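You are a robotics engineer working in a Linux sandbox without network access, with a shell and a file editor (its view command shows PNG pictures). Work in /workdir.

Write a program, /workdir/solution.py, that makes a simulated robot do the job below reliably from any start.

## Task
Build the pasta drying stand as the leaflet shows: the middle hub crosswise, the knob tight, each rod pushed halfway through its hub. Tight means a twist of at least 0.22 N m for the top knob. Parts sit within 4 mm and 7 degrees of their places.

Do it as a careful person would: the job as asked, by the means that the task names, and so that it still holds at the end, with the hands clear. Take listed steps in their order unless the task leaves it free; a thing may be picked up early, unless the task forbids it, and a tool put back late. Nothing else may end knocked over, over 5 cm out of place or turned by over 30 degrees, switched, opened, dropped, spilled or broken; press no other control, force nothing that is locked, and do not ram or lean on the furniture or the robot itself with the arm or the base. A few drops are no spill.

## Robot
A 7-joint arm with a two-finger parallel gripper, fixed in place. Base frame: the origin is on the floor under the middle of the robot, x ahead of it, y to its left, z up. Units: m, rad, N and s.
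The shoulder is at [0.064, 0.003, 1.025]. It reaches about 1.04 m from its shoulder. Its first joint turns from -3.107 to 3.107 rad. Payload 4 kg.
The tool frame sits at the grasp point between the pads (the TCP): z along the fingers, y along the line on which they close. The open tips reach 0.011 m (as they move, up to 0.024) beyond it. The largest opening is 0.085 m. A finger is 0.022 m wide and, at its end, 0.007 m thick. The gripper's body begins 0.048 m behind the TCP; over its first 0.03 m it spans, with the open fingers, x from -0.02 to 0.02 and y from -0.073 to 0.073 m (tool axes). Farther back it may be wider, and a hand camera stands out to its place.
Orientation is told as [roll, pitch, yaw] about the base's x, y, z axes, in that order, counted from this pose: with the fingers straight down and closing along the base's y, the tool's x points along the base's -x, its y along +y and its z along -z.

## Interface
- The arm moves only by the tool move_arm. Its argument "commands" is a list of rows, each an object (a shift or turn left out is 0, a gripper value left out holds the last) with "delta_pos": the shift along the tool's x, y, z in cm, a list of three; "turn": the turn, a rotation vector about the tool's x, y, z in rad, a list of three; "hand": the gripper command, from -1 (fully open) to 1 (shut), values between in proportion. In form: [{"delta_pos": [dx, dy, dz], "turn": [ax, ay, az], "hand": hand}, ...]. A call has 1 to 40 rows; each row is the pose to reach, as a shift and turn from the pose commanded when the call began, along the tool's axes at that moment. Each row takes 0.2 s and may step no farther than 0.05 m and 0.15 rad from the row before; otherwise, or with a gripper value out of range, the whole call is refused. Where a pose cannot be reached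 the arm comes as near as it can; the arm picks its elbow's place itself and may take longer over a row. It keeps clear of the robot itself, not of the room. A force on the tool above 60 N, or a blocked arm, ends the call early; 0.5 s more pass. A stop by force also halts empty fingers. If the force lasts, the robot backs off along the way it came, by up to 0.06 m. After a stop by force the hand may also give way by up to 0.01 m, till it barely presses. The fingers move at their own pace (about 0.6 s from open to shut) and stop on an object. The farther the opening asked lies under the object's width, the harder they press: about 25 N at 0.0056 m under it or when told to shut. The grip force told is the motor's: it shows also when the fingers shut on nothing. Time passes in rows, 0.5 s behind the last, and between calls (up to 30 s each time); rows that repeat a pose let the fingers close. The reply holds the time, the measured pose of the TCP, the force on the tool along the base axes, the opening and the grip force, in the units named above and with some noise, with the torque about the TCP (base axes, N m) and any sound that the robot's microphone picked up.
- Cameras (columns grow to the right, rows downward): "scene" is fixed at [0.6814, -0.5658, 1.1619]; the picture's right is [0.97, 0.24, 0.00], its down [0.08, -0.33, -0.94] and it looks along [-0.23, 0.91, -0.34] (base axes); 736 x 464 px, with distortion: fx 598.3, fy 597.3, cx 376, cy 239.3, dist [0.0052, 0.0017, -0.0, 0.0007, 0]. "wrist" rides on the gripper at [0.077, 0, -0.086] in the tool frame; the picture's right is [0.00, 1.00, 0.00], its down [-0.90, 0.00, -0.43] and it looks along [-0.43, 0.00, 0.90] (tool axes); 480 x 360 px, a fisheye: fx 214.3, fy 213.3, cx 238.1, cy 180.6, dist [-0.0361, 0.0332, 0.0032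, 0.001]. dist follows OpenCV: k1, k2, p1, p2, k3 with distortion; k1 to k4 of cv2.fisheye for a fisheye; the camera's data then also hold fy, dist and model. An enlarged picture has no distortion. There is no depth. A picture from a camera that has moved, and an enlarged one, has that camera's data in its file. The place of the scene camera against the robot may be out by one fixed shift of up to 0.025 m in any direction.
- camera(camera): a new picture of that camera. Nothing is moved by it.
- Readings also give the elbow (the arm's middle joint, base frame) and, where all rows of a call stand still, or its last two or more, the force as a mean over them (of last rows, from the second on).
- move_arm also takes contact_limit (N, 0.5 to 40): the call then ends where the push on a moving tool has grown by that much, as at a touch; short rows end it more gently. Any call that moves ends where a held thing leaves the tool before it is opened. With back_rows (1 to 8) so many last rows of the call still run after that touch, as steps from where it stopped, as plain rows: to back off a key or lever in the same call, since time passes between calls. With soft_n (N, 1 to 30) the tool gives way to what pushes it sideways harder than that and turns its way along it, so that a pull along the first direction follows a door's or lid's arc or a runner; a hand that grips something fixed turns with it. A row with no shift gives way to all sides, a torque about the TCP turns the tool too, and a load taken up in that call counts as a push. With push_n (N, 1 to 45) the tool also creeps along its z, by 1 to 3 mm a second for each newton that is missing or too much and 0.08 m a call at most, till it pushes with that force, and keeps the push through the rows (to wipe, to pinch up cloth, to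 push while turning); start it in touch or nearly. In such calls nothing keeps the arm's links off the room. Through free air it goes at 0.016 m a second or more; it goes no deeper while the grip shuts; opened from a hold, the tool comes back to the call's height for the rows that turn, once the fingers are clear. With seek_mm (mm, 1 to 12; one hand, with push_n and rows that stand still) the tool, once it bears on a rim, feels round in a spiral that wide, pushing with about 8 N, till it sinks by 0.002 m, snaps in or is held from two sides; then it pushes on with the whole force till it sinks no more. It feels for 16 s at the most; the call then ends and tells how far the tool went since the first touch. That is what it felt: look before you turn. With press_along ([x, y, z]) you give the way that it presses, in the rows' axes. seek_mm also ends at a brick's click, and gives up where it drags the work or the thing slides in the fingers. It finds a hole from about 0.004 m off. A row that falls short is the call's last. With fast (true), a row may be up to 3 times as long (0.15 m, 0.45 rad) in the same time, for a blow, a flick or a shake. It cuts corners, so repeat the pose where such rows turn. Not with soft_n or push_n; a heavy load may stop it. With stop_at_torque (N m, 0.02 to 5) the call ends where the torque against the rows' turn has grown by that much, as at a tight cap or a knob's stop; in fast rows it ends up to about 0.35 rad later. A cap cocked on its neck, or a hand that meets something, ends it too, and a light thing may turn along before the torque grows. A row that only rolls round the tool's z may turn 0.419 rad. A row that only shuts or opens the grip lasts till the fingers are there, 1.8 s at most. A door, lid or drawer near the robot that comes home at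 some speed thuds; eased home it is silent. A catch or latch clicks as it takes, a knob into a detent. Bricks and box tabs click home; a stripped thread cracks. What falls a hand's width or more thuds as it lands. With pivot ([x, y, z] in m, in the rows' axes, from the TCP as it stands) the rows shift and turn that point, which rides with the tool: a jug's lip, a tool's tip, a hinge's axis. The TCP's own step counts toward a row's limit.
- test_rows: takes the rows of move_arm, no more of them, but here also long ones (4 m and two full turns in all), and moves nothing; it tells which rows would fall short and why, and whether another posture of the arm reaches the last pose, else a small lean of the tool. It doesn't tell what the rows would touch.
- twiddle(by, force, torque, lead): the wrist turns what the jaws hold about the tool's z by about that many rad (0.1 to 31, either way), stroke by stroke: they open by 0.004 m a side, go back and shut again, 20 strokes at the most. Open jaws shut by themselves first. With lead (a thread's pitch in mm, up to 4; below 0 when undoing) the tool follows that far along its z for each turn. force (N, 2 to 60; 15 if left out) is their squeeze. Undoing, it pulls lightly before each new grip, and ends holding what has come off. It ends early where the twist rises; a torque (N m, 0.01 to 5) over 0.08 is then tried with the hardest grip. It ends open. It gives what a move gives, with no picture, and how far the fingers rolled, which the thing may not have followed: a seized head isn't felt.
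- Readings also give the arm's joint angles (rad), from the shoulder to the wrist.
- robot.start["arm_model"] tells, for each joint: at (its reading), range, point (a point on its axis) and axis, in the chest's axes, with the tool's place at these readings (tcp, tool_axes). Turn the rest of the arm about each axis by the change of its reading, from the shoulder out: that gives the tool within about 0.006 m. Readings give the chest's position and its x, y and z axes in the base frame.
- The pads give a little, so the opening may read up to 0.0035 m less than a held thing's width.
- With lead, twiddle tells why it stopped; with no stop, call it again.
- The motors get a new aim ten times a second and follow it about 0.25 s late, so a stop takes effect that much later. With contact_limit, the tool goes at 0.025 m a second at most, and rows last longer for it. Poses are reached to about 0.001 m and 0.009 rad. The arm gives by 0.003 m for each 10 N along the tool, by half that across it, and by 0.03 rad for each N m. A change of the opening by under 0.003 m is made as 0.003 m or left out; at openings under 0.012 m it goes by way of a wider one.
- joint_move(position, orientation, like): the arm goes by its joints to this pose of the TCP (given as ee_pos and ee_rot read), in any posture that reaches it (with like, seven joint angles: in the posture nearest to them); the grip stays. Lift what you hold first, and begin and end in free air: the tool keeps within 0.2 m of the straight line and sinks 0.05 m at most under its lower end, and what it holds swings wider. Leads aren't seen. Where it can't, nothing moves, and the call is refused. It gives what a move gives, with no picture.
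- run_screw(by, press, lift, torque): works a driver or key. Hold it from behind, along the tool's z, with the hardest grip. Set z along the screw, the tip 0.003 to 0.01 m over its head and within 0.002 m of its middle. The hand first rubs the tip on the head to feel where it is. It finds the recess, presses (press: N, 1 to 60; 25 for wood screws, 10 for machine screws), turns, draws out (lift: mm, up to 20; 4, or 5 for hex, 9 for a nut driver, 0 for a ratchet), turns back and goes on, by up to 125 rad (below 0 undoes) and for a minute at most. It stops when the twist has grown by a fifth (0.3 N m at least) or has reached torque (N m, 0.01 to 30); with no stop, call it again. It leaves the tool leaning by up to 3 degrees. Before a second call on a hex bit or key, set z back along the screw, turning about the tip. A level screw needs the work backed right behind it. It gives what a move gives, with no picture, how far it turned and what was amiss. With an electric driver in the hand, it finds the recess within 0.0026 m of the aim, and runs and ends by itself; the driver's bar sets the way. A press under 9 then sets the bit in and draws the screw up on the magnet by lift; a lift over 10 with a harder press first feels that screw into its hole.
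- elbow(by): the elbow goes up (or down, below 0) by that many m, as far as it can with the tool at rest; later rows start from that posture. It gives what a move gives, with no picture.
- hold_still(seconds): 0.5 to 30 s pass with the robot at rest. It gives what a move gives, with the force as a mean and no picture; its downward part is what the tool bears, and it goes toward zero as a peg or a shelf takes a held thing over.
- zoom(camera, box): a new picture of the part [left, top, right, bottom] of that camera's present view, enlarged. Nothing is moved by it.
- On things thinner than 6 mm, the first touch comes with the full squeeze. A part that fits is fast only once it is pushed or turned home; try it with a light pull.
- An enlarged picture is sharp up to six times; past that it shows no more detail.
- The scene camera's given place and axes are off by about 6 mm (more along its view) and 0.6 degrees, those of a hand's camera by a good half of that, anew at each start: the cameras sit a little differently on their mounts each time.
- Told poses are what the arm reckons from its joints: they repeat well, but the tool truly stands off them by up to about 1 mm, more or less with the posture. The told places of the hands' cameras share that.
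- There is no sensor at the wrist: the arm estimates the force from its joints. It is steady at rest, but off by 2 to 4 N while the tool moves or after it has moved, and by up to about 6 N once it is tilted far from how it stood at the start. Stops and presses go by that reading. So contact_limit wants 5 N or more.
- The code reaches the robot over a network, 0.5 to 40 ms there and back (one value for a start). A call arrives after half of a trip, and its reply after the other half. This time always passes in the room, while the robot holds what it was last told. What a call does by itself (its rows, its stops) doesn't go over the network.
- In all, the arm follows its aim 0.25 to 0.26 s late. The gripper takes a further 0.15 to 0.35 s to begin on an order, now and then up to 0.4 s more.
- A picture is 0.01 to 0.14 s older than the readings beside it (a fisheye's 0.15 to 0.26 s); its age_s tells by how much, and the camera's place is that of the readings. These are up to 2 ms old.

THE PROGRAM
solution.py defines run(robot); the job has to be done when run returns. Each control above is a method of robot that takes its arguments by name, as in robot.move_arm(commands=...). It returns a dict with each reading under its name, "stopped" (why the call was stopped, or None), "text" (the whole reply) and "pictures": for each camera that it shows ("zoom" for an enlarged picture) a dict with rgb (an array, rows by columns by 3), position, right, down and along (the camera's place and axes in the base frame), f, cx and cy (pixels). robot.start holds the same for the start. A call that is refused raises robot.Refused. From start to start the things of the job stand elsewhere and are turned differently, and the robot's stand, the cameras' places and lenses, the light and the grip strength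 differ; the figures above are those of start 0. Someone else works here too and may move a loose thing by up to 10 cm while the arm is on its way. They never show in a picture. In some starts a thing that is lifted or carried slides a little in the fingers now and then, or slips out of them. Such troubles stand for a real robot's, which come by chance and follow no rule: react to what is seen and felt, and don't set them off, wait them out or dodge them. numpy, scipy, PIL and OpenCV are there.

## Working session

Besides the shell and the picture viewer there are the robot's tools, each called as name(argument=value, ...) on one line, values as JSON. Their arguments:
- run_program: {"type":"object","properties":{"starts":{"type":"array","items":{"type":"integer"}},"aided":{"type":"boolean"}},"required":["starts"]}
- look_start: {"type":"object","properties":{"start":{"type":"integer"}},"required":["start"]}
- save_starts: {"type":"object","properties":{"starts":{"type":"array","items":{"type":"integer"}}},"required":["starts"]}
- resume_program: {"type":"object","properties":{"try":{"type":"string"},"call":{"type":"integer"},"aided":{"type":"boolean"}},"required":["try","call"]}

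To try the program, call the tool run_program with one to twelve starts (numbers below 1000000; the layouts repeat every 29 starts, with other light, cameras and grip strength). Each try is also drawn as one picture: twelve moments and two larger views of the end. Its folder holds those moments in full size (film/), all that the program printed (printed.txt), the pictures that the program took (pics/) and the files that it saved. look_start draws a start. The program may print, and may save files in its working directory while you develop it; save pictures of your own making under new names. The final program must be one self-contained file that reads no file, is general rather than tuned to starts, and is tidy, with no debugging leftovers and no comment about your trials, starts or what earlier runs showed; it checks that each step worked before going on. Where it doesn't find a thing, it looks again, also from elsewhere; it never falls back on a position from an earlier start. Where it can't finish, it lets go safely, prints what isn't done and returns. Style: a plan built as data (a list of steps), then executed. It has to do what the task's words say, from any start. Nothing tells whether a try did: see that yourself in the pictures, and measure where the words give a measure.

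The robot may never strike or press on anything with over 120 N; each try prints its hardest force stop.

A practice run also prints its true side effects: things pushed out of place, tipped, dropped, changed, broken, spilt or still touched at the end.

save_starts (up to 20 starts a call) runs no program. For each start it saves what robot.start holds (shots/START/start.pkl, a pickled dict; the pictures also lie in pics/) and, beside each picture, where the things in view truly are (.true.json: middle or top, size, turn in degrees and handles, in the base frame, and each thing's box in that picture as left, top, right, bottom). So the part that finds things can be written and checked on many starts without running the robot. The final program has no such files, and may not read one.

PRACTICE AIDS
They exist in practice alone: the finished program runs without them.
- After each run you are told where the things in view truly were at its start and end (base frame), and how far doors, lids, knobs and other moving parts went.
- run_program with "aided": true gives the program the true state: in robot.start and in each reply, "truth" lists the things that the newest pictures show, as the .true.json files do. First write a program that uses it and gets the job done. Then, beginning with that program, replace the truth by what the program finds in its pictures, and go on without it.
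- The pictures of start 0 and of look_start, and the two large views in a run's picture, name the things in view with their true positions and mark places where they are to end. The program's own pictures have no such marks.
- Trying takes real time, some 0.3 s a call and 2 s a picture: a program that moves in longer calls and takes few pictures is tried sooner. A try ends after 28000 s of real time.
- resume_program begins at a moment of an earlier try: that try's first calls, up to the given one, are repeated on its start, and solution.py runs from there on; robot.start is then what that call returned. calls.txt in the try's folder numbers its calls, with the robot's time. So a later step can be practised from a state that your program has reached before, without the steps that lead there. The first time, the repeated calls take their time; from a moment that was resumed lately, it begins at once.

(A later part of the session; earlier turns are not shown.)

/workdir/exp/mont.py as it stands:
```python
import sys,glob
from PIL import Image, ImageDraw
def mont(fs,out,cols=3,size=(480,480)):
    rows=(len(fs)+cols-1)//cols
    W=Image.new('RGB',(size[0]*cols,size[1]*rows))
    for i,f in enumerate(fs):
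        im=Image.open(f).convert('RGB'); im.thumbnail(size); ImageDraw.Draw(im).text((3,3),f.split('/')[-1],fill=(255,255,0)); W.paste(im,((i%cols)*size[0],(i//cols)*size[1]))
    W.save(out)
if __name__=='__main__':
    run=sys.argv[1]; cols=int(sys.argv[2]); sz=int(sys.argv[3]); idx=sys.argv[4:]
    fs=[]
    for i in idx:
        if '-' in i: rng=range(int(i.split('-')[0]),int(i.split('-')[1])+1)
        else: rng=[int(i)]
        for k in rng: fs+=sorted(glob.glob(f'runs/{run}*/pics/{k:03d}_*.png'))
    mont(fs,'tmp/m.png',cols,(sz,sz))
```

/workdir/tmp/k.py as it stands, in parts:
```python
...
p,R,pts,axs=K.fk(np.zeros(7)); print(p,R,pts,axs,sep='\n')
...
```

View /workdir/start0/pics/000_scene.png

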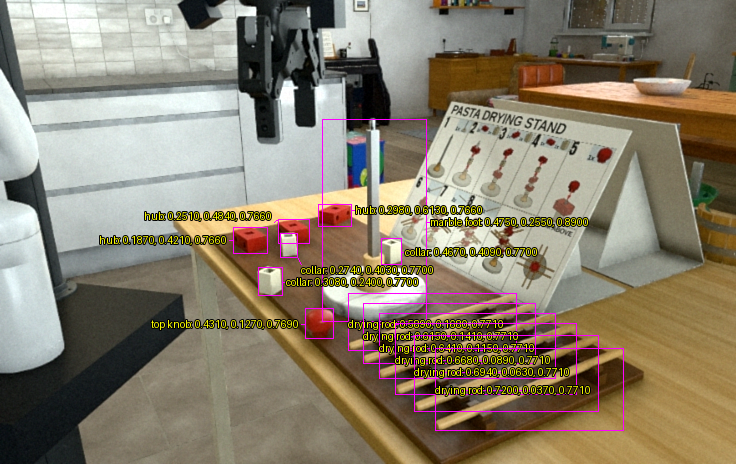

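View /workdir/tmp/sc0.png

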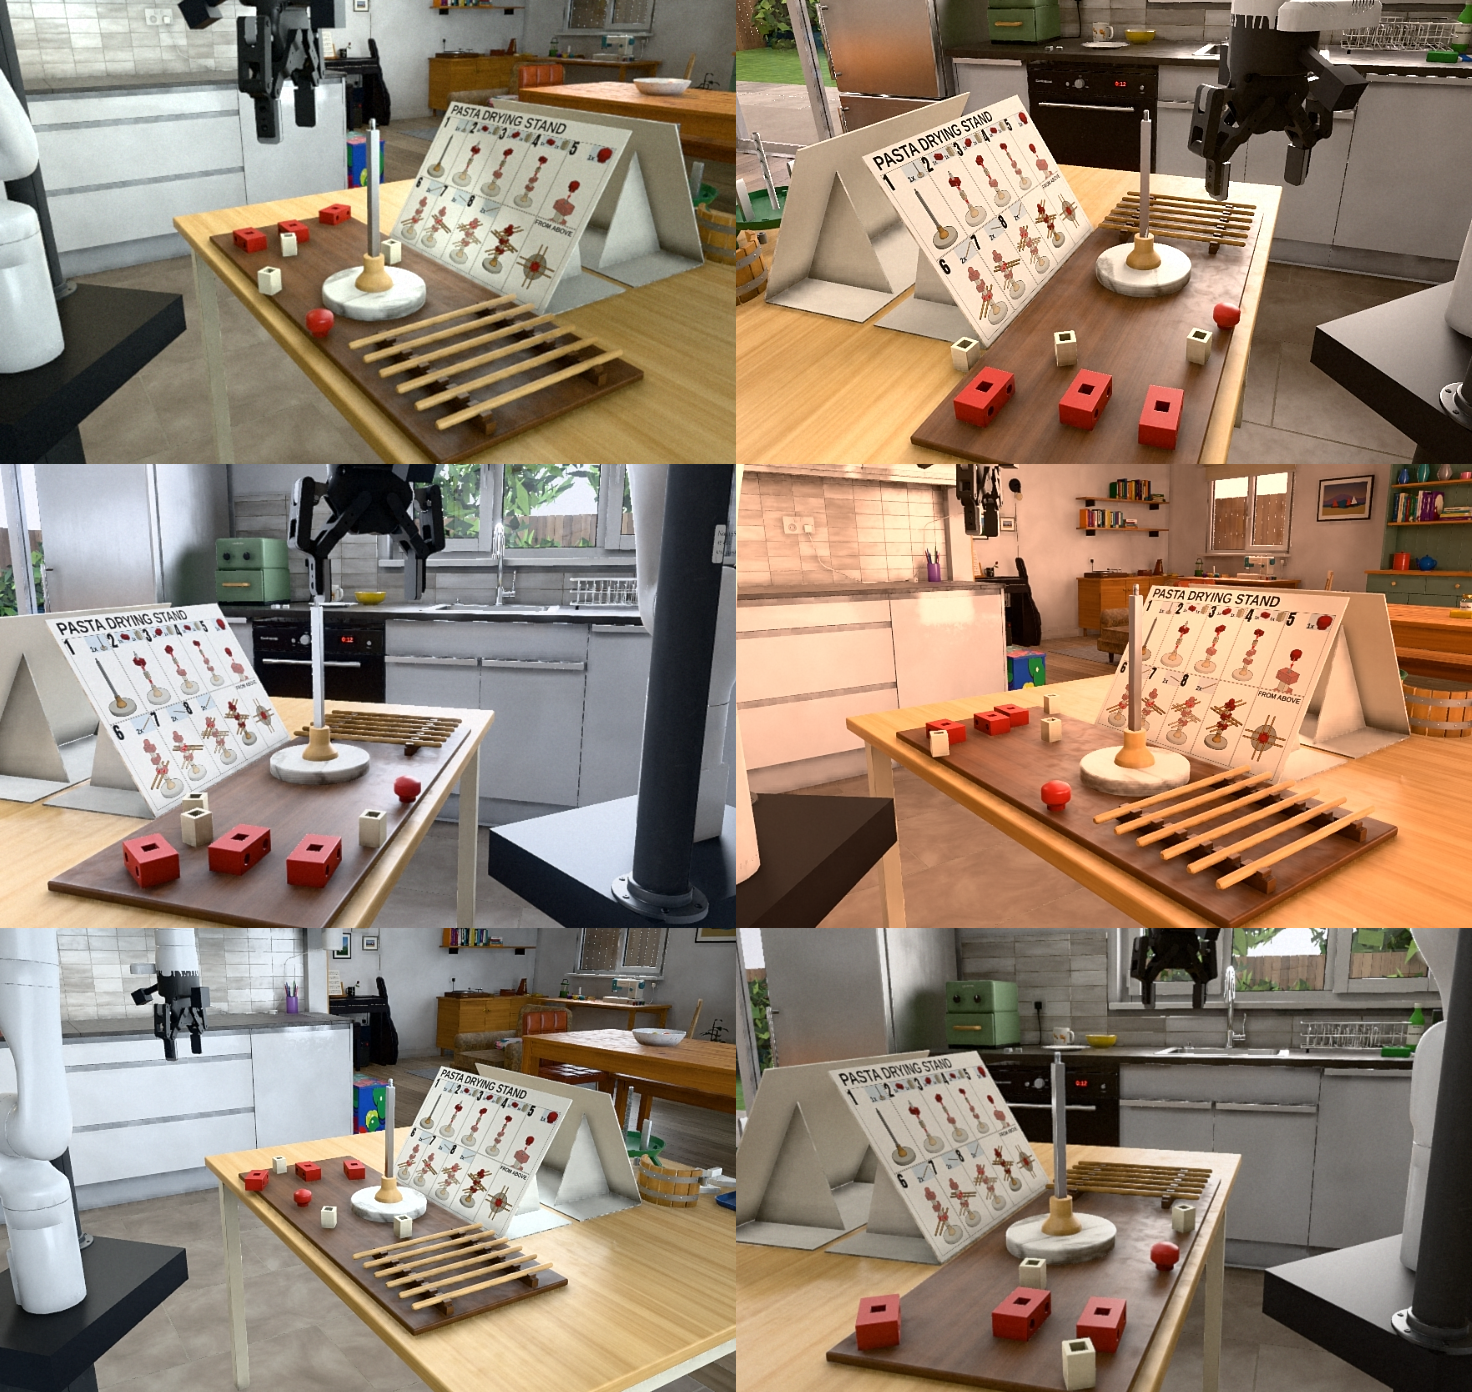

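```bash
cd /workdir && cat exp/e3.py exp/e4.py exp/e5.py; ls runs/007_start2/pics | grep png | tr '\n' ' '
```

```text
def refresh(a,P,rad):
    c=a.r.camera(camera='wrist'); a.truth=c['truth']; a.wzoom(P,rad)
def near(a,name,P):
    return min(a.things(name),key=lambda t:np.linalg.norm(np.array(t['centre'])-P))
def run(robot):
    t0=time.time()
    a=Arm(robot); K=Kin(robot.start); D=np.radians; T=-D(20)
    all0=a.truth
    foot=a.things('marble foot')[0]; f=np.array(foot['centre']); fy=best_yaw(D(foot['yaw']),f,np.pi/2)
    a.go([a.p[0],a.p[1],1.12]); 
    jmove(a,K,[0.33,0.27,1.13],tool(D(225),0))
    a.go([0.38,0.32,1.13],tool(D(225),-T)); print('tilt check',a.R[:,2]); T=-T if a.R[0,2]>0 else T
    robot.camera(camera='wrist')
    cols=[t for t in all0 if t['name']=='collar']; hubs=[t for t in all0 if t['name']=='hub']
    order=[cols[0],hubs[0],cols[1],hubs[1],cols[2],hubs[2]]
    for k,t in enumerate(order):
      name=t['name']; c=np.array(t['centre']); H=t['size'][2]; w=t['size'][1]
      for attempt in range(3):
        y=best_yaw(D(t['yaw']),c,np.pi/2 if name=='collar' else np.pi); R=tool(y,T)
        a.go([c[0],c[1],1.08],R,hand=hand_for(w+0.025))
        for i in range(2):
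            a.go([c[0],c[1],c[2]+0.06],R); refresh(a,c,0.05); t=near(a,name,c); c0=c; c=np.array(t['centre'])
            y=best_yaw(D(t['yaw']),c,np.pi/2 if name=='collar' else np.pi); R=tool(y,T)
            if np.linalg.norm(c-c0)<0.003: break
            print('MOVED',name,c-c0)
        zg=c[2]+H/2-0.003
        a.go([c[0],c[1],zg+0.03],R); a.go([c[0],c[1],zg],R,step=0.015)
        a.rows([(a.cp,a.cR)],1.0); a.say('grip '+name); off=a.R.T@(c-a.p)
        r=a.go([c[0],c[1],0.84],R)
        Rp=tool(fy+(np.pi/2 if k==3 else 0),T); back=-tool(fy+(np.pi/2 if k==3 else 0))[:,0]
        if not r['stopped']: r=a.go([c[0],c[1],1.08],R)
        if not r['stopped']: r=a.go(np.array([f[0],f[1],1.075])+0.045*back,Rp)
        if r['stopped']:
            print('SLIPPED',name,a.p); a.go([a.p[0],a.p[1],1.08],hand=-1); refresh(a,c,0.1); c=np.array([a.p[0],a.p[1],0.77]); t=near(a,name,c); c=np.array(t['centre']); print(t); continue
        R=Rp; refresh(a,a.p+[0,0,-0.03]-0.02*back,0.055); f=np.array(a.things('marble foot')[0]['centre'])
        tgt=np.array([f[0],f[1],1.013+H/2])-R@off
        a.go(tgt+[0,0,0.02],R,step=0.02)
        for dz in (0.012,0.006,0.002):
            e=tgt-a.p; e[2]=0; p=a.cp+e; p[2]=tgt[2]+dz; a.go(p,R); print('   lat',(a.p-tgt)*1000)
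        r=a.go(a.cp-[0,0,0.012],R,step=0.003,contact_limit=5); a.say('down')
        if r['stopped']:
            r=a.rows([(a.cp,a.cR)]*3,push_n=6,seek_mm=3,press_along=(a.cR.T@[0,0,-1]).tolist()); a.say('seek')
        r=a.go([a.cp[0],a.cp[1],0.99 if k<5 else 1.008],step=0.005,contact_limit=8); a.say('deep')
        r=a.grip(w+0.012)
        a.go([f[0],f[1],1.10],R); break
    # knob
    t=[t for t in all0 if t['name']=='top knob'][0]; c=np.array(t['centre']); R=tool(D(225))
    a.go([c[0],c[1],1.10],R,hand=hand_for(0.06)); R=tool(D(225+70)); a.go([c[0],c[1],1.10],R)
    a.go([c[0],c[1],0.83],R); refresh(a,c,0.04); c=np.array(near(a,'top knob',c)['centre'])
    a.go([c[0],c[1],0.83],R); a.go([c[0],c[1],0.778],R,step=0.015); a.rows([(a.cp,a.cR)],1.0); a.say('grip knob'); off=c-a.p
    a.go([c[0],c[1],1.085],R); a.go([f[0],f[1],1.085],R); refresh(a,a.p+[0,0,-0.03],0.055); print(a.things('hub'))
    f=np.array(a.things('marble foot')[0]['centre'])
    a.go([f[0]-off[0],f[1]-off[1],1.06],R); r=a.go([f[0]-off[0],f[1]-off[1],1.04],R,step=0.003,contact_limit=5); a.say('knob down'); a.szoom(a.p,0.05)
    print('real',time.time()-t0,a.n)
    for i in range(3):
        r=robot.twiddle(by=25,force=15,torque=0.3,lead=1.25); a.read(r); print(r['text']); a.szoom(a.p,0.05)
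        if r['stopped']: break
    print('real',time.time()-t0,a.n)
def rod_exp(a,robot,k,side,rodi,rods,hubs):
    D=np.radians; T=D(25)
    c=np.array(rods[rodi]['centre']); v=np.array([np.cos(D(45)),np.sin(D(45)),0]); R=tool(D(225),T)
    g=c+0.02*v
    a.go([a.p[0],a.p[1],1.02]); a.go([g[0],g[1],1.0],R,hand=hand_for(0.03)); a.go(g+[0,0,0.08],R); robot.camera(camera='wrist'); a.wzoom(g+0.1*v,0.04)
    a.go(g+[0,0,0.012],R,step=0.02); a.say('prerod'); a.rows([(a.cp,a.cR)],1.0); a.say('rod grip'); tip=a.R.T@(c+0.14*v-a.p); ax=a.R.T@v
    robot.camera(camera='wrist'); a.wzoom(c+0.1*v,0.04)
    h=hubs[k]; hc=np.array(h['centre']); y=D(h['yaw'])+np.pi/2
    d=np.array([np.cos(y),np.sin(y),0]); 
    if d@np.array([0.7,0.7,0])+0.8*d@np.array([-0.7,0.7,0])<0: d=-d
    n=np.array([-d[1],d[0],0]); R2=tool(np.arctan2(d[1],d[0])+np.pi,T)
    mouth=hc+side*0.02*n-0.02*d
    P=lambda s: mouth+s*d-R2@tip
    a.go([g[0],g[1],0.85],R); p=P(-0.05); a.go([p[0],p[1],0.85],R2); a.go(p,R2); a.go(P(-0.012),R2); a.say('hover'); robot.camera(camera='wrist'); a.wzoom(mouth-0.02*d,0.05); a.szoom(mouth,0.06)
    e=mouth-(a.p+a.R@tip); e-=d*(e@d); print('tip err',e*1000); 
    r=a.go(P(0.012)+e*0.7,R2,step=0.003,contact_limit=5); a.say('in'); a.wzoom(mouth-0.02*d,0.05); a.szoom(mouth,0.06)
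    r=a.go(a.cp+0.028*d,step=0.005,contact_limit=6); a.say('in2'); a.szoom(mouth,0.12)
    a.grip(0.02); a.say('open'); a.szoom(mouth,0.2)
    for st in range(2):
        a.go(a.cp-0.06*d); a.rows([(a.cp,a.cR)],1.0); a.say('regrip'); a.go(a.cp+0.06*d,step=0.01,contact_limit=8); a.say('push'); a.grip(0.02)
    robot.camera(camera='wrist')
    a.go(a.cp-0.04*a.R[:,2]); a.go(a.cp-0.05*d); c=robot.camera(camera='wrist'); print([(t['centre'],t['yaw'],t['tilt']) for t in c['truth'] if t['name'] in('drying rod','marble foot','hub')])
def run(robot):
    a=Arm.__new__(Arm); a.r=robot; a.read(robot.start); a.cp,a.cR=a.p.copy(),a.R.copy(); a.n=0
    a.wp=robot.camera(camera='wrist')['pictures']['wrist']; c=robot.camera(camera='scene'); a.sp=c['pictures']['scene']; a.truth=c['truth']
    a.go(a.cp+[0,0,0.06]); a.go([0.38,0.26,1.12],tool(np.radians(225),0.4))
    a.truth=robot.camera(camera='scene')['truth']
    rods=a.things('drying rod'); hubs=sorted(a.things('hub'),key=lambda t:t['centre'][2])
    rod_exp(a,robot,0,1,5,rods,hubs)
    rod_exp(a,robot,0,-1,4,rods,hubs)
    rod_exp(a,robot,1,1,3,rods,hubs)
    a.go([a.p[0],a.p[1],1.08]); a.go([0.25,0.45,1.08])
    for yaw in (0,45,90,135):
        a.go([0.25,0.45,0.98],tool(np.radians(150+yaw)),hand=-1 if yaw<90 else 0.5); a.szoom(a.p+[0,0,0.07],0.11)
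def rod_exp(a,robot,k,side,rodi,rods,hubs):
    D=np.radians; T=D(25)
    c=np.array(rods[rodi]['centre']); v=np.array([np.cos(D(45)),np.sin(D(45)),0]); R=tool(D(225),T)
    g=c+0.02*v
    a.go([a.p[0],a.p[1],1.02]); a.go([g[0],g[1],1.0],R,hand=hand_for(0.03)); a.go(g+[0,0,0.08],R); robot.camera(camera='wrist'); a.wzoom(g+0.1*v,0.04)
    a.go(g+[0,0,0.012],R,step=0.02); a.say('prerod'); a.rows([(a.cp,a.cR)],1.0); a.say('rod grip'); tip=a.R.T@(c+0.14*v-a.p); ax=a.R.T@v
    robot.camera(camera='wrist'); a.wzoom(c+0.1*v,0.04)
    h=hubs[k]; hc=np.array(h['centre']); y=D(h['yaw'])+np.pi/2
    d=np.array([np.cos(y),np.sin(y),0]); 
    if d@np.array([0.7,0.7,0])+0.8*d@np.array([-0.7,0.7,0])<0: d=-d
    n=np.array([-d[1],d[0],0]); R2=tool(np.arctan2(d[1],d[0])+np.pi,T)
    mouth=hc+side*0.02*n-0.02*d
    P=lambda s: mouth+s*d-R2@tip
    a.go([g[0],g[1],0.85],R); p=P(-0.05); a.go([g[0],g[1],p[2]],R); a.go(p,R2); a.go(P(-0.012),R2); a.say('hover'); robot.camera(camera='wrist'); a.wzoom(mouth-0.02*d,0.05); a.szoom(mouth,0.06)
    e=mouth-(a.p+a.R@tip); e-=d*(e@d); print('tip err',e*1000); 
    r=a.go(P(0.012)+e*0.7,R2,step=0.003,contact_limit=5); a.say('in'); a.wzoom(mouth-0.02*d,0.05); a.szoom(mouth,0.06)
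    r=a.go(a.cp+0.028*d,step=0.005,contact_limit=6); a.say('in2'); a.szoom(mouth,0.12)
    a.grip(0.02); a.say('open'); a.szoom(mouth,0.2)
    def tr(): print('   ',[(t['centre'],t['yaw'],t['tilt']) for t in robot.camera(camera='wrist')['truth'] if t['name']=='marble foot' or (t['name']=='drying rod' and abs(t['centre'][2]-hc[2])<0.02)])
    tr()
    for st in range(2):
        a.go(a.cp-0.06*d-[0,0,0.002]); a.rows([(a.cp,a.cR)],1.0); a.say('regrip'); a.szoom(mouth-0.08*d,0.1); tr()
        Rd=rv(n*0.03); Rk=a.cR; a.go(hc+Rd@(a.cp-hc),Rd@a.cR); a.szoom(mouth-0.08*d,0.1); tr()
        for i in range(4): a.go(a.cp+0.015*d,step=0.005,hold=3); a.say('push')
        tr(); a.grip(0.02); a.go(a.cp,Rk); tr()
    robot.camera(camera='wrist')
    a.go(a.cp-0.04*a.R[:,2]); a.go(a.cp-0.05*d); c=robot.camera(camera='wrist'); print([(t['centre'],t['yaw'],t['tilt']) for t in c['truth'] if t['name'] in('drying rod','marble foot','hub')])
def run(robot):
    a=Arm.__new__(Arm); a.r=robot; a.read(robot.start); a.cp,a.cR=a.p.copy(),a.R.copy(); a.n=0
    a.wp=robot.camera(camera='wrist')['pictures']['wrist']; c=robot.camera(camera='scene'); a.sp=c['pictures']['scene']; a.truth=c['truth']
    a.go(a.cp+[0,0,0.06]); a.go([0.38,0.26,1.12],tool(np.radians(225),0.4))
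    a.truth=robot.camera(camera='scene')['truth']
    rods=a.things('drying rod'); hubs=sorted(a.things('hub'),key=lambda t:t['centre'][2])
    rod_exp(a,robot,2,1,5,rods,hubs)
    print(robot.elbow(by=0.3)['text'])
000_scene.png 000_wrist.png 005_wrist.png 009_wrist.png 010_zoom.png 012_wrist.png 013_zoom.png 021_wrist.png 022_zoom.png 036_wrist.png 037_zoom.png 046_wrist.png 047_zoom.png 060_wrist.png 061_zoom.png 069_wrist.png 070_zoom.png 084_wrist.png 085_zoom.png 093_wrist.png 094_zoom.png 107_wrist.png 108_zoom.png 111_wrist.png 112_zoom.png 120_wrist.png 121_zoom.png 134_wrist.png 135_zoom.png 143_wrist.png 144_zoom.png 158_wrist.png 159_zoom.png 166_wrist.png 167_zoom.png 170_zoom.png 173_zoom.png 176_zoom.png 179_zoom.png 
```

```bash
cd /workdir && python3 exp/mont.py 007_start2 4 400 5 9 10 21 22 37 46 47 94 144 159 167
```

```text
(no output)
```

View /workdir/tmp/m.png

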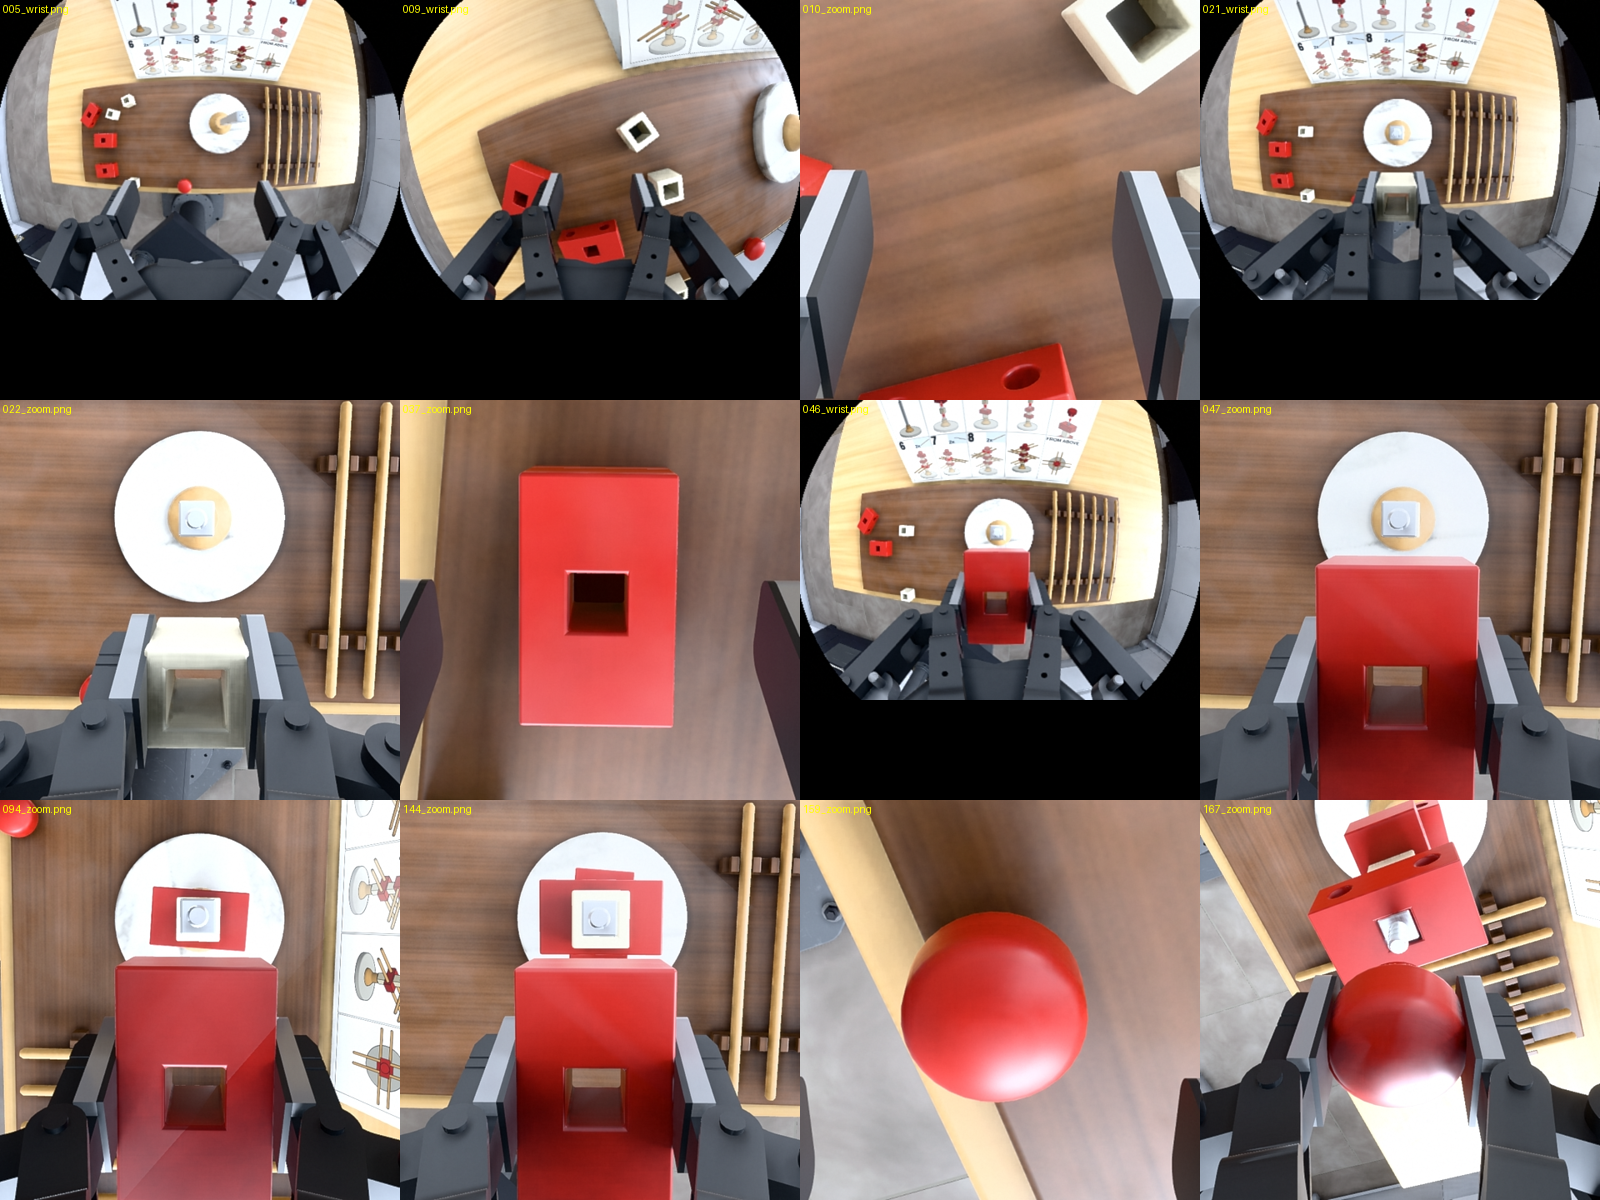

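```bash
cd /workdir && cat > tmp/k2.py <<'E'
import pickle,numpy as np
np.set_printoptions(precision=4,suppress=True,linewidth=170)
for s in range(29):
    d=pickle.load(open(f'shots/{s}/start.pkl','rb')); m=d['arm_model']; p=np.array(m['point'])+d['chest position']; t=np.array(m['tcp'])+d['chest position']
    sc=d['pictures']['scene']; c=np.array(sc['position']); a=np.array(sc['along']); 
    import json
    th=json.load(open(f'shots/{s}/pics/000_scene.true.json'))['things']; f=[x for x in th if x['name']=='marble foot'][0]
    if s<1: print(p,np.array(m['axis']),m['range'],d.keys())
    k=(0.85-c[2])/a[2]
    print(s,p[0],p[1],*['%.4f'%x for x in (np.linalg.norm(p[3]-p[1]),np.linalg.norm(p[5]-p[3]),np.linalg.norm(t-p[5]))],np.array(d['ee_pos']),np.round(d['joint angles'],1),(c+k*a)[:2],f['centre'][:2],f['yaw'])
E
python3 tmp/k2.py
```

```text
[[ 0.0601  0.0001  0.8963]
 [ 0.0646  0.0031  1.0247]
 [ 0.1507 -0.1149  1.1762]
 [ 0.2282 -0.2332  1.3321]
 [ 0.3869 -0.1015  1.363 ]
 [ 0.4692 -0.0361  1.3764]
 [ 0.4693 -0.0358  1.209 ]] [[ 0.      0.      1.    ]
 [-0.8327 -0.5537  0.    ]
 [-0.3841  0.5777 -0.7202]
 [-0.5174  0.5114  0.6861]
 [-0.7774 -0.616  -0.127 ]
 [-0.6211  0.7838  0.    ]
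 [-0.0016 -0.0012  1.    ]] [[-3.05433, 3.05433], [-2.19911, 2.19911], [-3.05433, 3.05433], [0.03491, 2.53073], [-3.05433, 3.05433], [-2.04204, 2.04204], [-3.05433, 3.05433]] dict_keys(['stopped', 'text', 't', 'ee_pos', 'ee_rot', 'contact_force', 'wrist_torque', 'grip_width', 'finger_force', 'joint angles', 'elbow', 'chest position', 'chest axes', 'pictures', 'arm_model'])
0 [0.0601 0.0001 0.8963] [0.0646 0.0031 1.0247] 0.4208 0.3145 0.3095 [ 0.4696 -0.0355  1.067 ] [ 2.2 -0.8  1.4  1.5  0.8  1.7  2.5] [0.475  0.2642] [0.475, 0.255] -44.0
1 [0.06   0.0001 0.8964] [ 0.0654 -0.0001  1.0248] 0.4207 0.3143 0.3095 [0.0685 0.4366 1.0333] [ 1.5  0.3 -0.   1.5  0.   1.3  1.6] [0.3688 0.4362] [0.402, 0.373] -126.0
2 [0.06   0.     0.8964] [ 0.0654 -0.0004  1.0248] 0.4208 0.3144 0.3095 [0.0786 0.4273 1.0519] [ 1.5  0.3 -0.   1.5  0.   1.4  1.6] [0.515  0.2064] [0.466, 0.326] -134.0
3 [0.0599 0.     0.8965] [ 0.0647 -0.0025  1.0249] 0.4208 0.3144 0.3095 [0.2613 0.3702 1.1041] [ 1.1  0.3  0.   1.4 -0.   1.5  2.1] [0.462  0.3807] [0.489, 0.304] -139.0
4 [ 0.0599 -0.0001  0.8964] [ 0.0652 -0.0008  1.0248] 0.4207 0.3144 0.3095 [0.1092 0.3601 1.0836] [1.4 0.1 0.  1.6 0.  1.4 1.7] [0.4505 0.457 ] [0.484, 0.487] 38.0
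5 [0.0599 0.     0.8964] [ 0.0604 -0.0054  1.0248] 0.4208 0.3144 0.3095 [0.4148 0.198  1.0954] [ 0.1  0.3 -0.6  1.4  0.1  1.5  2.5] [0.3743 0.3293] [0.364, 0.424] 178.0
6 [ 0.06   -0.0001  0.8965] [ 0.0636 -0.0041  1.0249] 0.4207 0.3145 0.3095 [0.43   0.3327 1.0542] [ 0.7  0.5 -0.   1.2  0.   1.4  2.4] [0.4313 0.1757] [0.482, 0.235] 137.0
7 [0.06   0.0002 0.8965] [ 0.0573 -0.0045  1.0249] 0.4208 0.3144 0.3095 [0.4477 0.1028 1.0848] [-0.5  0.4 -1.2  1.5  0.4  1.5  2.5] [0.4931 0.4049] [0.476, 0.416] -156.0
8 [0.06   0.     0.8963] [ 0.0599 -0.0054  1.0247] 0.4207 0.3145 0.3095 [0.4762 0.1872 1.0428] [-0.   0.4 -0.7  1.4  0.3  1.4  2.5] [0.3564 0.297 ] [0.43, 0.257] -28.0
9 [0.06   0.     0.8965] [ 0.0651 -0.0017  1.0249] 0.4208 0.3144 0.3095 [0.195  0.416  1.0446] [ 1.2  0.3 -0.   1.5  0.   1.3  1.9] [0.4479 0.3463] [0.426, 0.361] -145.0
10 [0.06   0.     0.8964] [0.0654 0.     1.0248] 0.4207 0.3144 0.3095 [0.0532 0.4218 1.0147] [ 1.6  0.3 -0.   1.6  0.   1.2  1.6] [0.3932 0.4107] [0.327, 0.515] 46.0
11 [0.06   0.0001 0.8965] [0.0654 0.0004 1.0249] 0.4208 0.3144 0.3095 [0.0002 0.4596 1.033 ] [ 1.6  0.4 -0.1  1.4  0.   1.3  1.4] [0.5019 0.47  ] [0.349, 0.434] -135.0
12 [ 0.0599 -0.0001  0.8963] [ 0.0634 -0.0042  1.0247] 0.4208 0.3144 0.3095 [0.4135 0.2959 1.1064] [ 0.7  0.4  0.   1.2 -0.   1.6  2.5] [0.4301 0.4286] [0.454, 0.451] 138.0
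13 [ 0.0602 -0.0001  0.8963] [ 0.0652 -0.002   1.0247] 0.4208 0.3145 0.3095 [0.2067 0.4111 1.02  ] [ 1.2  0.3 -0.   1.5  0.   1.3  1.9] [0.467  0.5001] [0.417, 0.555] -36.0
14 [0.0599 0.0001 0.8964] [ 0.0651 -0.0013  1.0248] 0.4208 0.3144 0.3096 [0.1505 0.3448 1.0987] [ 1.3  0.1 -0.   1.6  0.   1.5  1.8] [0.309  0.3979] [0.375, 0.433] 137.0
15 [0.0599 0.0001 0.8964] [ 0.0652 -0.0005  1.0248] 0.4207 0.3144 0.3095 [0.0908 0.3648 1.1039] [ 1.5  0.1 -0.   1.5  0.   1.5  1.7] [0.4344 0.3624] [0.438, 0.39] 125.0
16 [ 0.06   -0.0001  0.8965] [ 0.0647 -0.0026  1.0249] 0.4207 0.3145 0.3095 [0.254  0.3824 1.0103] [ 1.1  0.3 -0.   1.6  0.   1.2  2. ] [0.3447 0.4444] [0.405, 0.432] 116.0
17 [0.0599 0.0002 0.8966] [ 0.0628 -0.0043  1.025 ] 0.4208 0.3144 0.3095 [0.3882 0.2463 1.1188] [ 0.6  0.2 -0.1  1.4  0.   1.6  2.5] [0.5034 0.3168] [0.559, 0.339] 142.0
18 [0.0599 0.0001 0.8963] [0.0653 0.0006 1.0247] 0.4208 0.3144 0.3095 [-0.0049  0.4598  1.0445] [ 1.7  0.4 -0.1  1.4  0.   1.4  1.4] [0.4044 0.4272] [0.455, 0.448] -154.0
19 [0.06   0.0002 0.8964] [ 0.0574 -0.0045  1.0248] 0.4208 0.3145 0.3095 [0.4495 0.0887 1.0379] [-0.5  0.4 -1.1  1.6  0.4  1.4  2.6] [0.4619 0.3697] [0.496, 0.315] 147.0
20 [0.06   0.0002 0.8962] [ 0.0654 -0.0002  1.0246] 0.4207 0.3145 0.3095 [-0.0318  0.3754  1.0588] [ 1.5  0.2 -0.4  1.6  0.1  1.4  1.2] [0.3236 0.4744] [0.373, 0.431] 101.0
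21 [ 0.06   -0.0001  0.8964] [ 0.0652 -0.0015  1.0248] 0.4207 0.3145 0.3095 [0.15   0.4351 1.0421] [ 1.3  0.3 -0.1  1.5  0.   1.3  1.7] [0.3816 0.4216] [0.376, 0.48] 127.0
22 [0.06   0.0001 0.8962] [ 0.0639 -0.0036  1.0246] 0.4208 0.3145 0.3095 [0.3412 0.3085 1.0955] [ 0.8  0.2 -0.   1.4  0.   1.5  2.3] [0.4035 0.3518] [0.397, 0.387] -136.0
23 [0.06   0.     0.8964] [ 0.0558 -0.0034  1.0248] 0.4208 0.3144 0.3095 [0.4334 0.0176 1.0847] [-0.9  0.6 -1.6  1.5  0.6  1.6  2.5] [0.5455 0.4048] [0.486, 0.433] 141.0
24 [0.06   0.     0.8963] [ 0.0649 -0.0023  1.0247] 0.4208 0.3145 0.3095 [0.2589 0.4447 1.0144] [ 1.1  0.4 -0.   1.4  0.   1.3  2. ] [0.4275 0.4249] [0.499, 0.371] 112.0
25 [ 0.0599 -0.0001  0.8965] [0.0653 0.0003 1.0249] 0.4208 0.3145 0.3095 [0.0465 0.4198 1.1094] [ 1.6  0.3  0.1  1.4 -0.   1.5  1.6] [0.3558 0.3721] [0.323, 0.427] -122.0
26 [0.0598 0.0001 0.8965] [ 0.0567 -0.0043  1.0249] 0.4208 0.3144 0.3095 [0.4562 0.0521 1.0792] [-0.6  0.4 -1.1  1.5  0.3  1.5  2.7] [0.3373 0.4372] [0.371, 0.428] 0.0
27 [ 0.06   -0.0001  0.8963] [ 0.0648 -0.0025  1.0247] 0.4207 0.3145 0.3095 [0.2347 0.3953 1.082 ] [ 1.1  0.3 -0.1  1.4  0.   1.5  2. ] [0.2215 0.4262] [0.29, 0.339] -50.0
28 [0.0602 0.     0.8964] [ 0.0655 -0.0006  1.0248] 0.4207 0.3145 0.3095 [0.095  0.364  1.0841] [ 1.5  0.1 -0.   1.6  0.   1.4  1.7] [0.3616 0.4177] [0.38, 0.38] 54.0
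```

```bash
cd /workdir && grep -n -i -B3 -A6 "slipped" runs/006_start0/printed.txt | cut -c1-260 | head -70; ls runs/007_start2/pics | head -12; cat runs/007_start2/pics/010_zoom.json; ls runs/007_start2
```

```text
000_scene.json
000_scene.png
000_wrist.json
000_wrist.png
005_wrist.json
005_wrist.png
009_wrist.json
009_wrist.png
010_zoom.json
010_zoom.png
012_wrist.json
012_wrist.png
{"position": [0.3139, 0.5803, 0.9383], "right": [0.4675, -0.884, -0.0062], "down": [-0.8796, -0.4658, 0.0963], "along": [-0.0881, -0.0395, -0.9954], "f": 748.9, "cx": 238.0, "cy": 104.9, "age_s": 0.157}calls.txt
film
film.png
pics
printed.txt
solution.py
```

```bash
cd /workdir && cat > tmp/k3.py <<'E'
import pickle,numpy as np
from scipy.spatial.transform import Rotation as Rot
np.set_printoptions(precision=4,suppress=True,linewidth=170)
for s in range(0,29,2):
    d=pickle.load(open(f'shots/{s}/start.pkl','rb')); m=d['arm_model']; w=d['pictures']['wrist']
    R=np.array(m['tool_axes']).T; t=np.array(m['tcp'])+d['chest position']; R2=Rot.from_euler('xyz',d['ee_rot']).as_matrix()@np.diag([-1,1,-1])
    if s==0: print(m['tool_axes'],m['tcp'],d['ee_pos'],d['ee_rot'],{k:v for k,v in w.items() if k!='rgb'})
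    print(s,R.T@(w['position']-t),R2.T@(np.array(w['position'])-d['ee_pos']),R.T@w['along'],R2.T@w['along'],R2.T@w['right'],w['f'],w['cx'],w['cy'],w['rgb'].shape,d['pictures']['scene']['rgb'].shape)
E
python3 tmp/k3.py; cat runs/006_start0/printed.txt | cut -c1-220 | head -60
```

```text
[[-1.0, 0.0012, -0.0016], [0.0012, 1.0, 0.0012], [0.0016, 0.0012, -1.0]] [0.4695, -0.0357, 0.0422] [0.4696, -0.0355, 1.067] [0.001, -0.002, -0.002] {'position': array([ 0.3915, -0.0354,  1.1537]), 'right': array([0.0024, 1.    , 0.0018]), 'down': array([ 0.9019, -0.0029,  0.4318]), 'along': array([ 0.4318,  0.0006, -0.9019]), 'f': 214.3, 'cx': 238.1, 'cy': 180.6, 'fy': 213.3, 'dist': array([-0.0361,  0.0332,  0.0032,  0.001 ]), 'model': 'fisheye', 'age_s': 0.223}
0 [ 0.078   0.0002 -0.0869] [ 0.0779  0.     -0.0869] [-0.4304  0.      0.9026] [-0.43    0.0006  0.9028] [-0.0004  1.     -0.0008] 214.3 238.1 180.6 (360, 480, 3) (464, 736, 3)
2 [ 0.0761 -0.0008 -0.0867] [ 0.0761 -0.0007 -0.0865] [-0.4295  0.0007  0.9031] [-0.429   0.0007  0.9033] [-0.0009  1.     -0.0011] 214.3 238.1 180.6 (360, 480, 3) (464, 736, 3)
4 [ 0.0778 -0.0006 -0.0866] [ 0.0779 -0.0007 -0.0864] [-0.4306  0.0003  0.9025] [-0.4306  0.0003  0.9025] [-0.0001  1.     -0.0004] 214.3 238.1 180.6 (360, 480, 3) (464, 736, 3)
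6 [ 0.0764 -0.001  -0.0867] [ 0.0765 -0.0012 -0.0867] [-0.4315  0.0002  0.9021] [-0.4321  0.0002  0.9018] [-0.0009  1.     -0.0006] 214.3 238.1 180.6 (360, 480, 3) (464, 736, 3)
8 [ 0.0761  0.0012 -0.0871] [ 0.0761  0.0012 -0.0869] [-0.4289 -0.0004  0.9033] [-0.4292 -0.0007  0.9032] [0.0011 1.     0.0013] 214.3 238.1 180.6 (360, 480, 3) (464, 736, 3)
10 [ 0.0768  0.0014 -0.087 ] [ 0.0769  0.0013 -0.0872] [-0.4291 -0.0002  0.9033] [-0.4289  0.0001  0.9034] [0.0001 1.     0.    ] 214.3 238.1 180.6 (360, 480, 3) (464, 736, 3)
12 [ 0.076  -0.0005 -0.0869] [ 0.076  -0.0005 -0.0868] [-0.4299  0.      0.9028] [-0.43    0.0003  0.9028] [-0.0004  1.     -0.0006] 214.3 238.1 180.6 (360, 480, 3) (464, 736, 3)
14 [ 0.0754 -0.0001 -0.0868] [ 0.0754 -0.0003 -0.0868] [-0.4296  0.0011  0.903 ] [-0.429   0.0012  0.9033] [ 0.0005  1.     -0.001 ] 214.3 238.1 180.6 (360, 480, 3) (464, 736, 3)
16 [ 0.0755 -0.0003 -0.0867] [ 0.0755 -0.0002 -0.087 ] [-0.4294 -0.0016  0.9032] [-0.4283 -0.0021  0.9037] [-0.0003  1.      0.0022] 214.3 238.1 180.6 (360, 480, 3) (464, 736, 3)
18 [ 0.0778  0.0006 -0.0868] [ 0.0778  0.0008 -0.0868] [-0.4297  0.0008  0.9029] [-0.4298 -0.0001  0.9029] [0.001  1.     0.0006] 214.3 238.1 180.6 (360, 480, 3) (464, 736, 3)
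20 [ 0.0776  0.0004 -0.0868] [ 0.0775  0.0005 -0.0867] [-0.4314 -0.0011  0.9022] [-0.4312 -0.0006  0.9023] [0.0014 1.     0.0014] 214.3 238.1 180.6 (360, 480, 3) (464, 736, 3)
22 [ 0.0779  0.0002 -0.0868] [ 0.078   0.0003 -0.0867] [-0.4295  0.0005  0.9031] [-0.43    0.0007  0.9028] [ 0.0014  1.     -0.0001] 214.3 238.1 180.6 (360, 480, 3) (464, 736, 3)
24 [ 0.0765 -0.0012 -0.0868] [ 0.0765 -0.0012 -0.0865] [-0.4303 -0.0005  0.9027] [-0.4305 -0.0001  0.9026] [-0.0005  1.     -0.0002] 214.3 238.1 180.6 (360, 480, 3) (464, 736, 3)
26 [ 0.0778 -0.001  -0.0867] [ 0.0782 -0.0009 -0.0868] [-0.4301  0.0003  0.9028] [-0.4311  0.0005  0.9023] [-0.0018  1.     -0.0015] 214.3 238.1 180.6 (360, 480, 3) (464, 736, 3)
28 [ 0.0776  0.0006 -0.0865] [ 0.0774  0.0005 -0.0865] [-0.4312  0.0004  0.9023] [-0.4312  0.0009  0.9023] [ 0.      1.     -0.0009] 214.3 238.1 180.6 (360, 480, 3) (464, 736, 3)
jm [ 0.2671  0.1426 -0.      1.3697 -0.0001  1.6293  0.082 ] [ 0.304  0.138  0.042  1.375 -0.003  1.625  0.087] None 8.8
pre t 13.8 p [0.308  0.2402 0.7856] e [ 0.   0.2 -0.4] F [ 1.3 -0.1  0.5] T [0.0, 0.18, 0.13] w 0.0511 0.1 []
  extra {'mean force': [1.55, -0.09, 0.68]}
grip t 15.6 p [0.308  0.2403 0.7857] e [ 0.   0.3 -0.3] F [1.7 0.  0.7] T [0.02, 0.2, 0.09] w 0.0259 24.8 []
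lift t 17.6 p [0.3074 0.2397 1.0997] e [-0.6 -0.3 -0.3] F [ 2.  -0.8 -1.1] T [0.22, 0.14, -0.05] w 0.0259 24.5 []
  zoom [156, 137, 319, 301] (480, 480, 3) 523.6
over t 20.2 p [0.475  0.2552 1.0506] e [ 0.   0.2 -0.4] F [ 0.9  0.6 -0.2] T [-0.11, 0.09, -0.03] w 0.0259 24.5 []
down t 22.2 p [0.4749 0.2553 1.0269] e [-0.1  0.3 -0.1] F [1.4 0.5 0.2] T [-0.11, 0.04, 0.14] w 0.0259 24.4 []
deep t 24.8 p [0.4747 0.255  0.9892] e [-0.2 -0.3 -0.8] F [1.5 0.3 0.7] T [-0.08, 0.12, 0.03] w 0.0259 24.8 []
  extra {'mean force': [1.38, 0.29, 0.53], 'heard': 'thud'}
open t 26.0 p [0.4749 0.2551 0.9902] e [ 0.  -0.2  0.2] F [1.4 0.3 0.5] T [-0.04, 0.12, -0.03] w 0.0463 0.1 ['thud']
{'mean force': [1.37, 0.3, 0.54]}
  resync [ 0.0056  0.0052 -0.0105] [ 0.028  -0.0021 -0.0071] t: 34.3
ee_pos: [0.1814, 0.4158, 0.7885]
ee_rot: [-0.028, -0.002, -0.691]
contact_force: [-6.2, -8.1, 23.4]
wrist_torque: [-0.88, 0.48, 0.28]
grip_width: 0.0732
finger_force: 14.2
joint angles: [0.981
pre t 34.3 p [0.1814 0.4158 0.7885] e [0. 0. 0.] F [-6.2 -8.1 23.4] T [-0.88, 0.48, 0.28] w 0.0732 14.2 []
  resync [-0.0051 -0.0053  0.0076] [-0.033   0.0021  0.007 ] t: 39.9
ee_pos: [0.1865, 0.4211, 0.7809]
ee_rot: [0.005, 0.0, -0.698]
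contact_force: [-0.7, -1.0, 6.6]
mean force: [-0.98, -1.25, 6.92]
wrist_torque: [-0.02, -0.04, 0.0]
grip_width: 0.0324
finger_forc
  extra {'mean force': [-0.98, -1.25, 6.92]}
grip t 39.9 p [0.1865 0.4211 0.7809] e [0. 0. 0.] F [-0.7 -1.   6.6] T [-0.02, -0.04, 0.0] w 0.0324 8.4 []
lift t 42.0 p [0.1879 0.4221 1.0968] e [ 0.9  1.1 -3.2] F [1.1 0.1 0.2] T [0.08, 0.06, 0.05] w 0.0 19.5 []
  resync [-0.0021 -0.0011  0.0038] [ 0.005  -0.009   0.0013] t: 44.9
ee_pos: [0.4771, 0.2561, 1.0962]
ee_rot: [-0.005, -0.009, -2.34]
contact_force: [0.3, 0.5, 1.0]
wrist_torque: [-0.22, -0.16, 0.03]
grip_width: 0.0
finger_force: 20.0
joint angles: [0.449, 0.44
  zoom [156, 137, 320, 301] (480, 480, 3) 519.9
  resync [ 0.0004 -0.0002 -0.0092] [-0.009   0.012  -0.0017] t: 46.1
ee_pos: [0.4746, 0.2552, 1.0522]
ee_rot: [0.009, 0.012, -2.337]
contact_force: [-1.3, -1.5, 13.6]
wrist_torque: [-0.04, 0.09, 0.09]
grip_width: 0.0
finger_force: 15.0
joint angles: [0.445, 0.4
over t 46.1 p [0.4746 0.2552 1.0522] e [0. 0. 0.] F [-1.3 -1.5 13.6] T [-0.04, 0.09, 0.09] w 0.0 15.0 []
  stopped: stopped in row 2: the force on the tool changed by as much as was asked; the commanded pose now lies on the row's line, as far along as the tool got
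  extra {'stopped in row 2': "the force on the tool changed by as much as was asked; the commanded pose now lies on the row's line, as far along as the tool got"}
down t 47.2 p [0.4746 0.2551 1.0523] e [0. 0. 0.] F [ 0.8 -0.1  1.1] T [0.02, 0.02, 0.03] w 0.0 16.2 []
  stopped: None
  extra {'mean force': [0.41, -1.82, 7.96], 'the tool went since the first touch': [-0.0005, 0.0045, 0.0]}
t: 64.3
ee_pos: [0.4744, 0.2597, 1.0521]
ee_rot: [0.005, 0.003, -2.34]
contact_force: [0.7, -1.6, 8.9]
mean force: [0.41, -1.82, 7.96]
```

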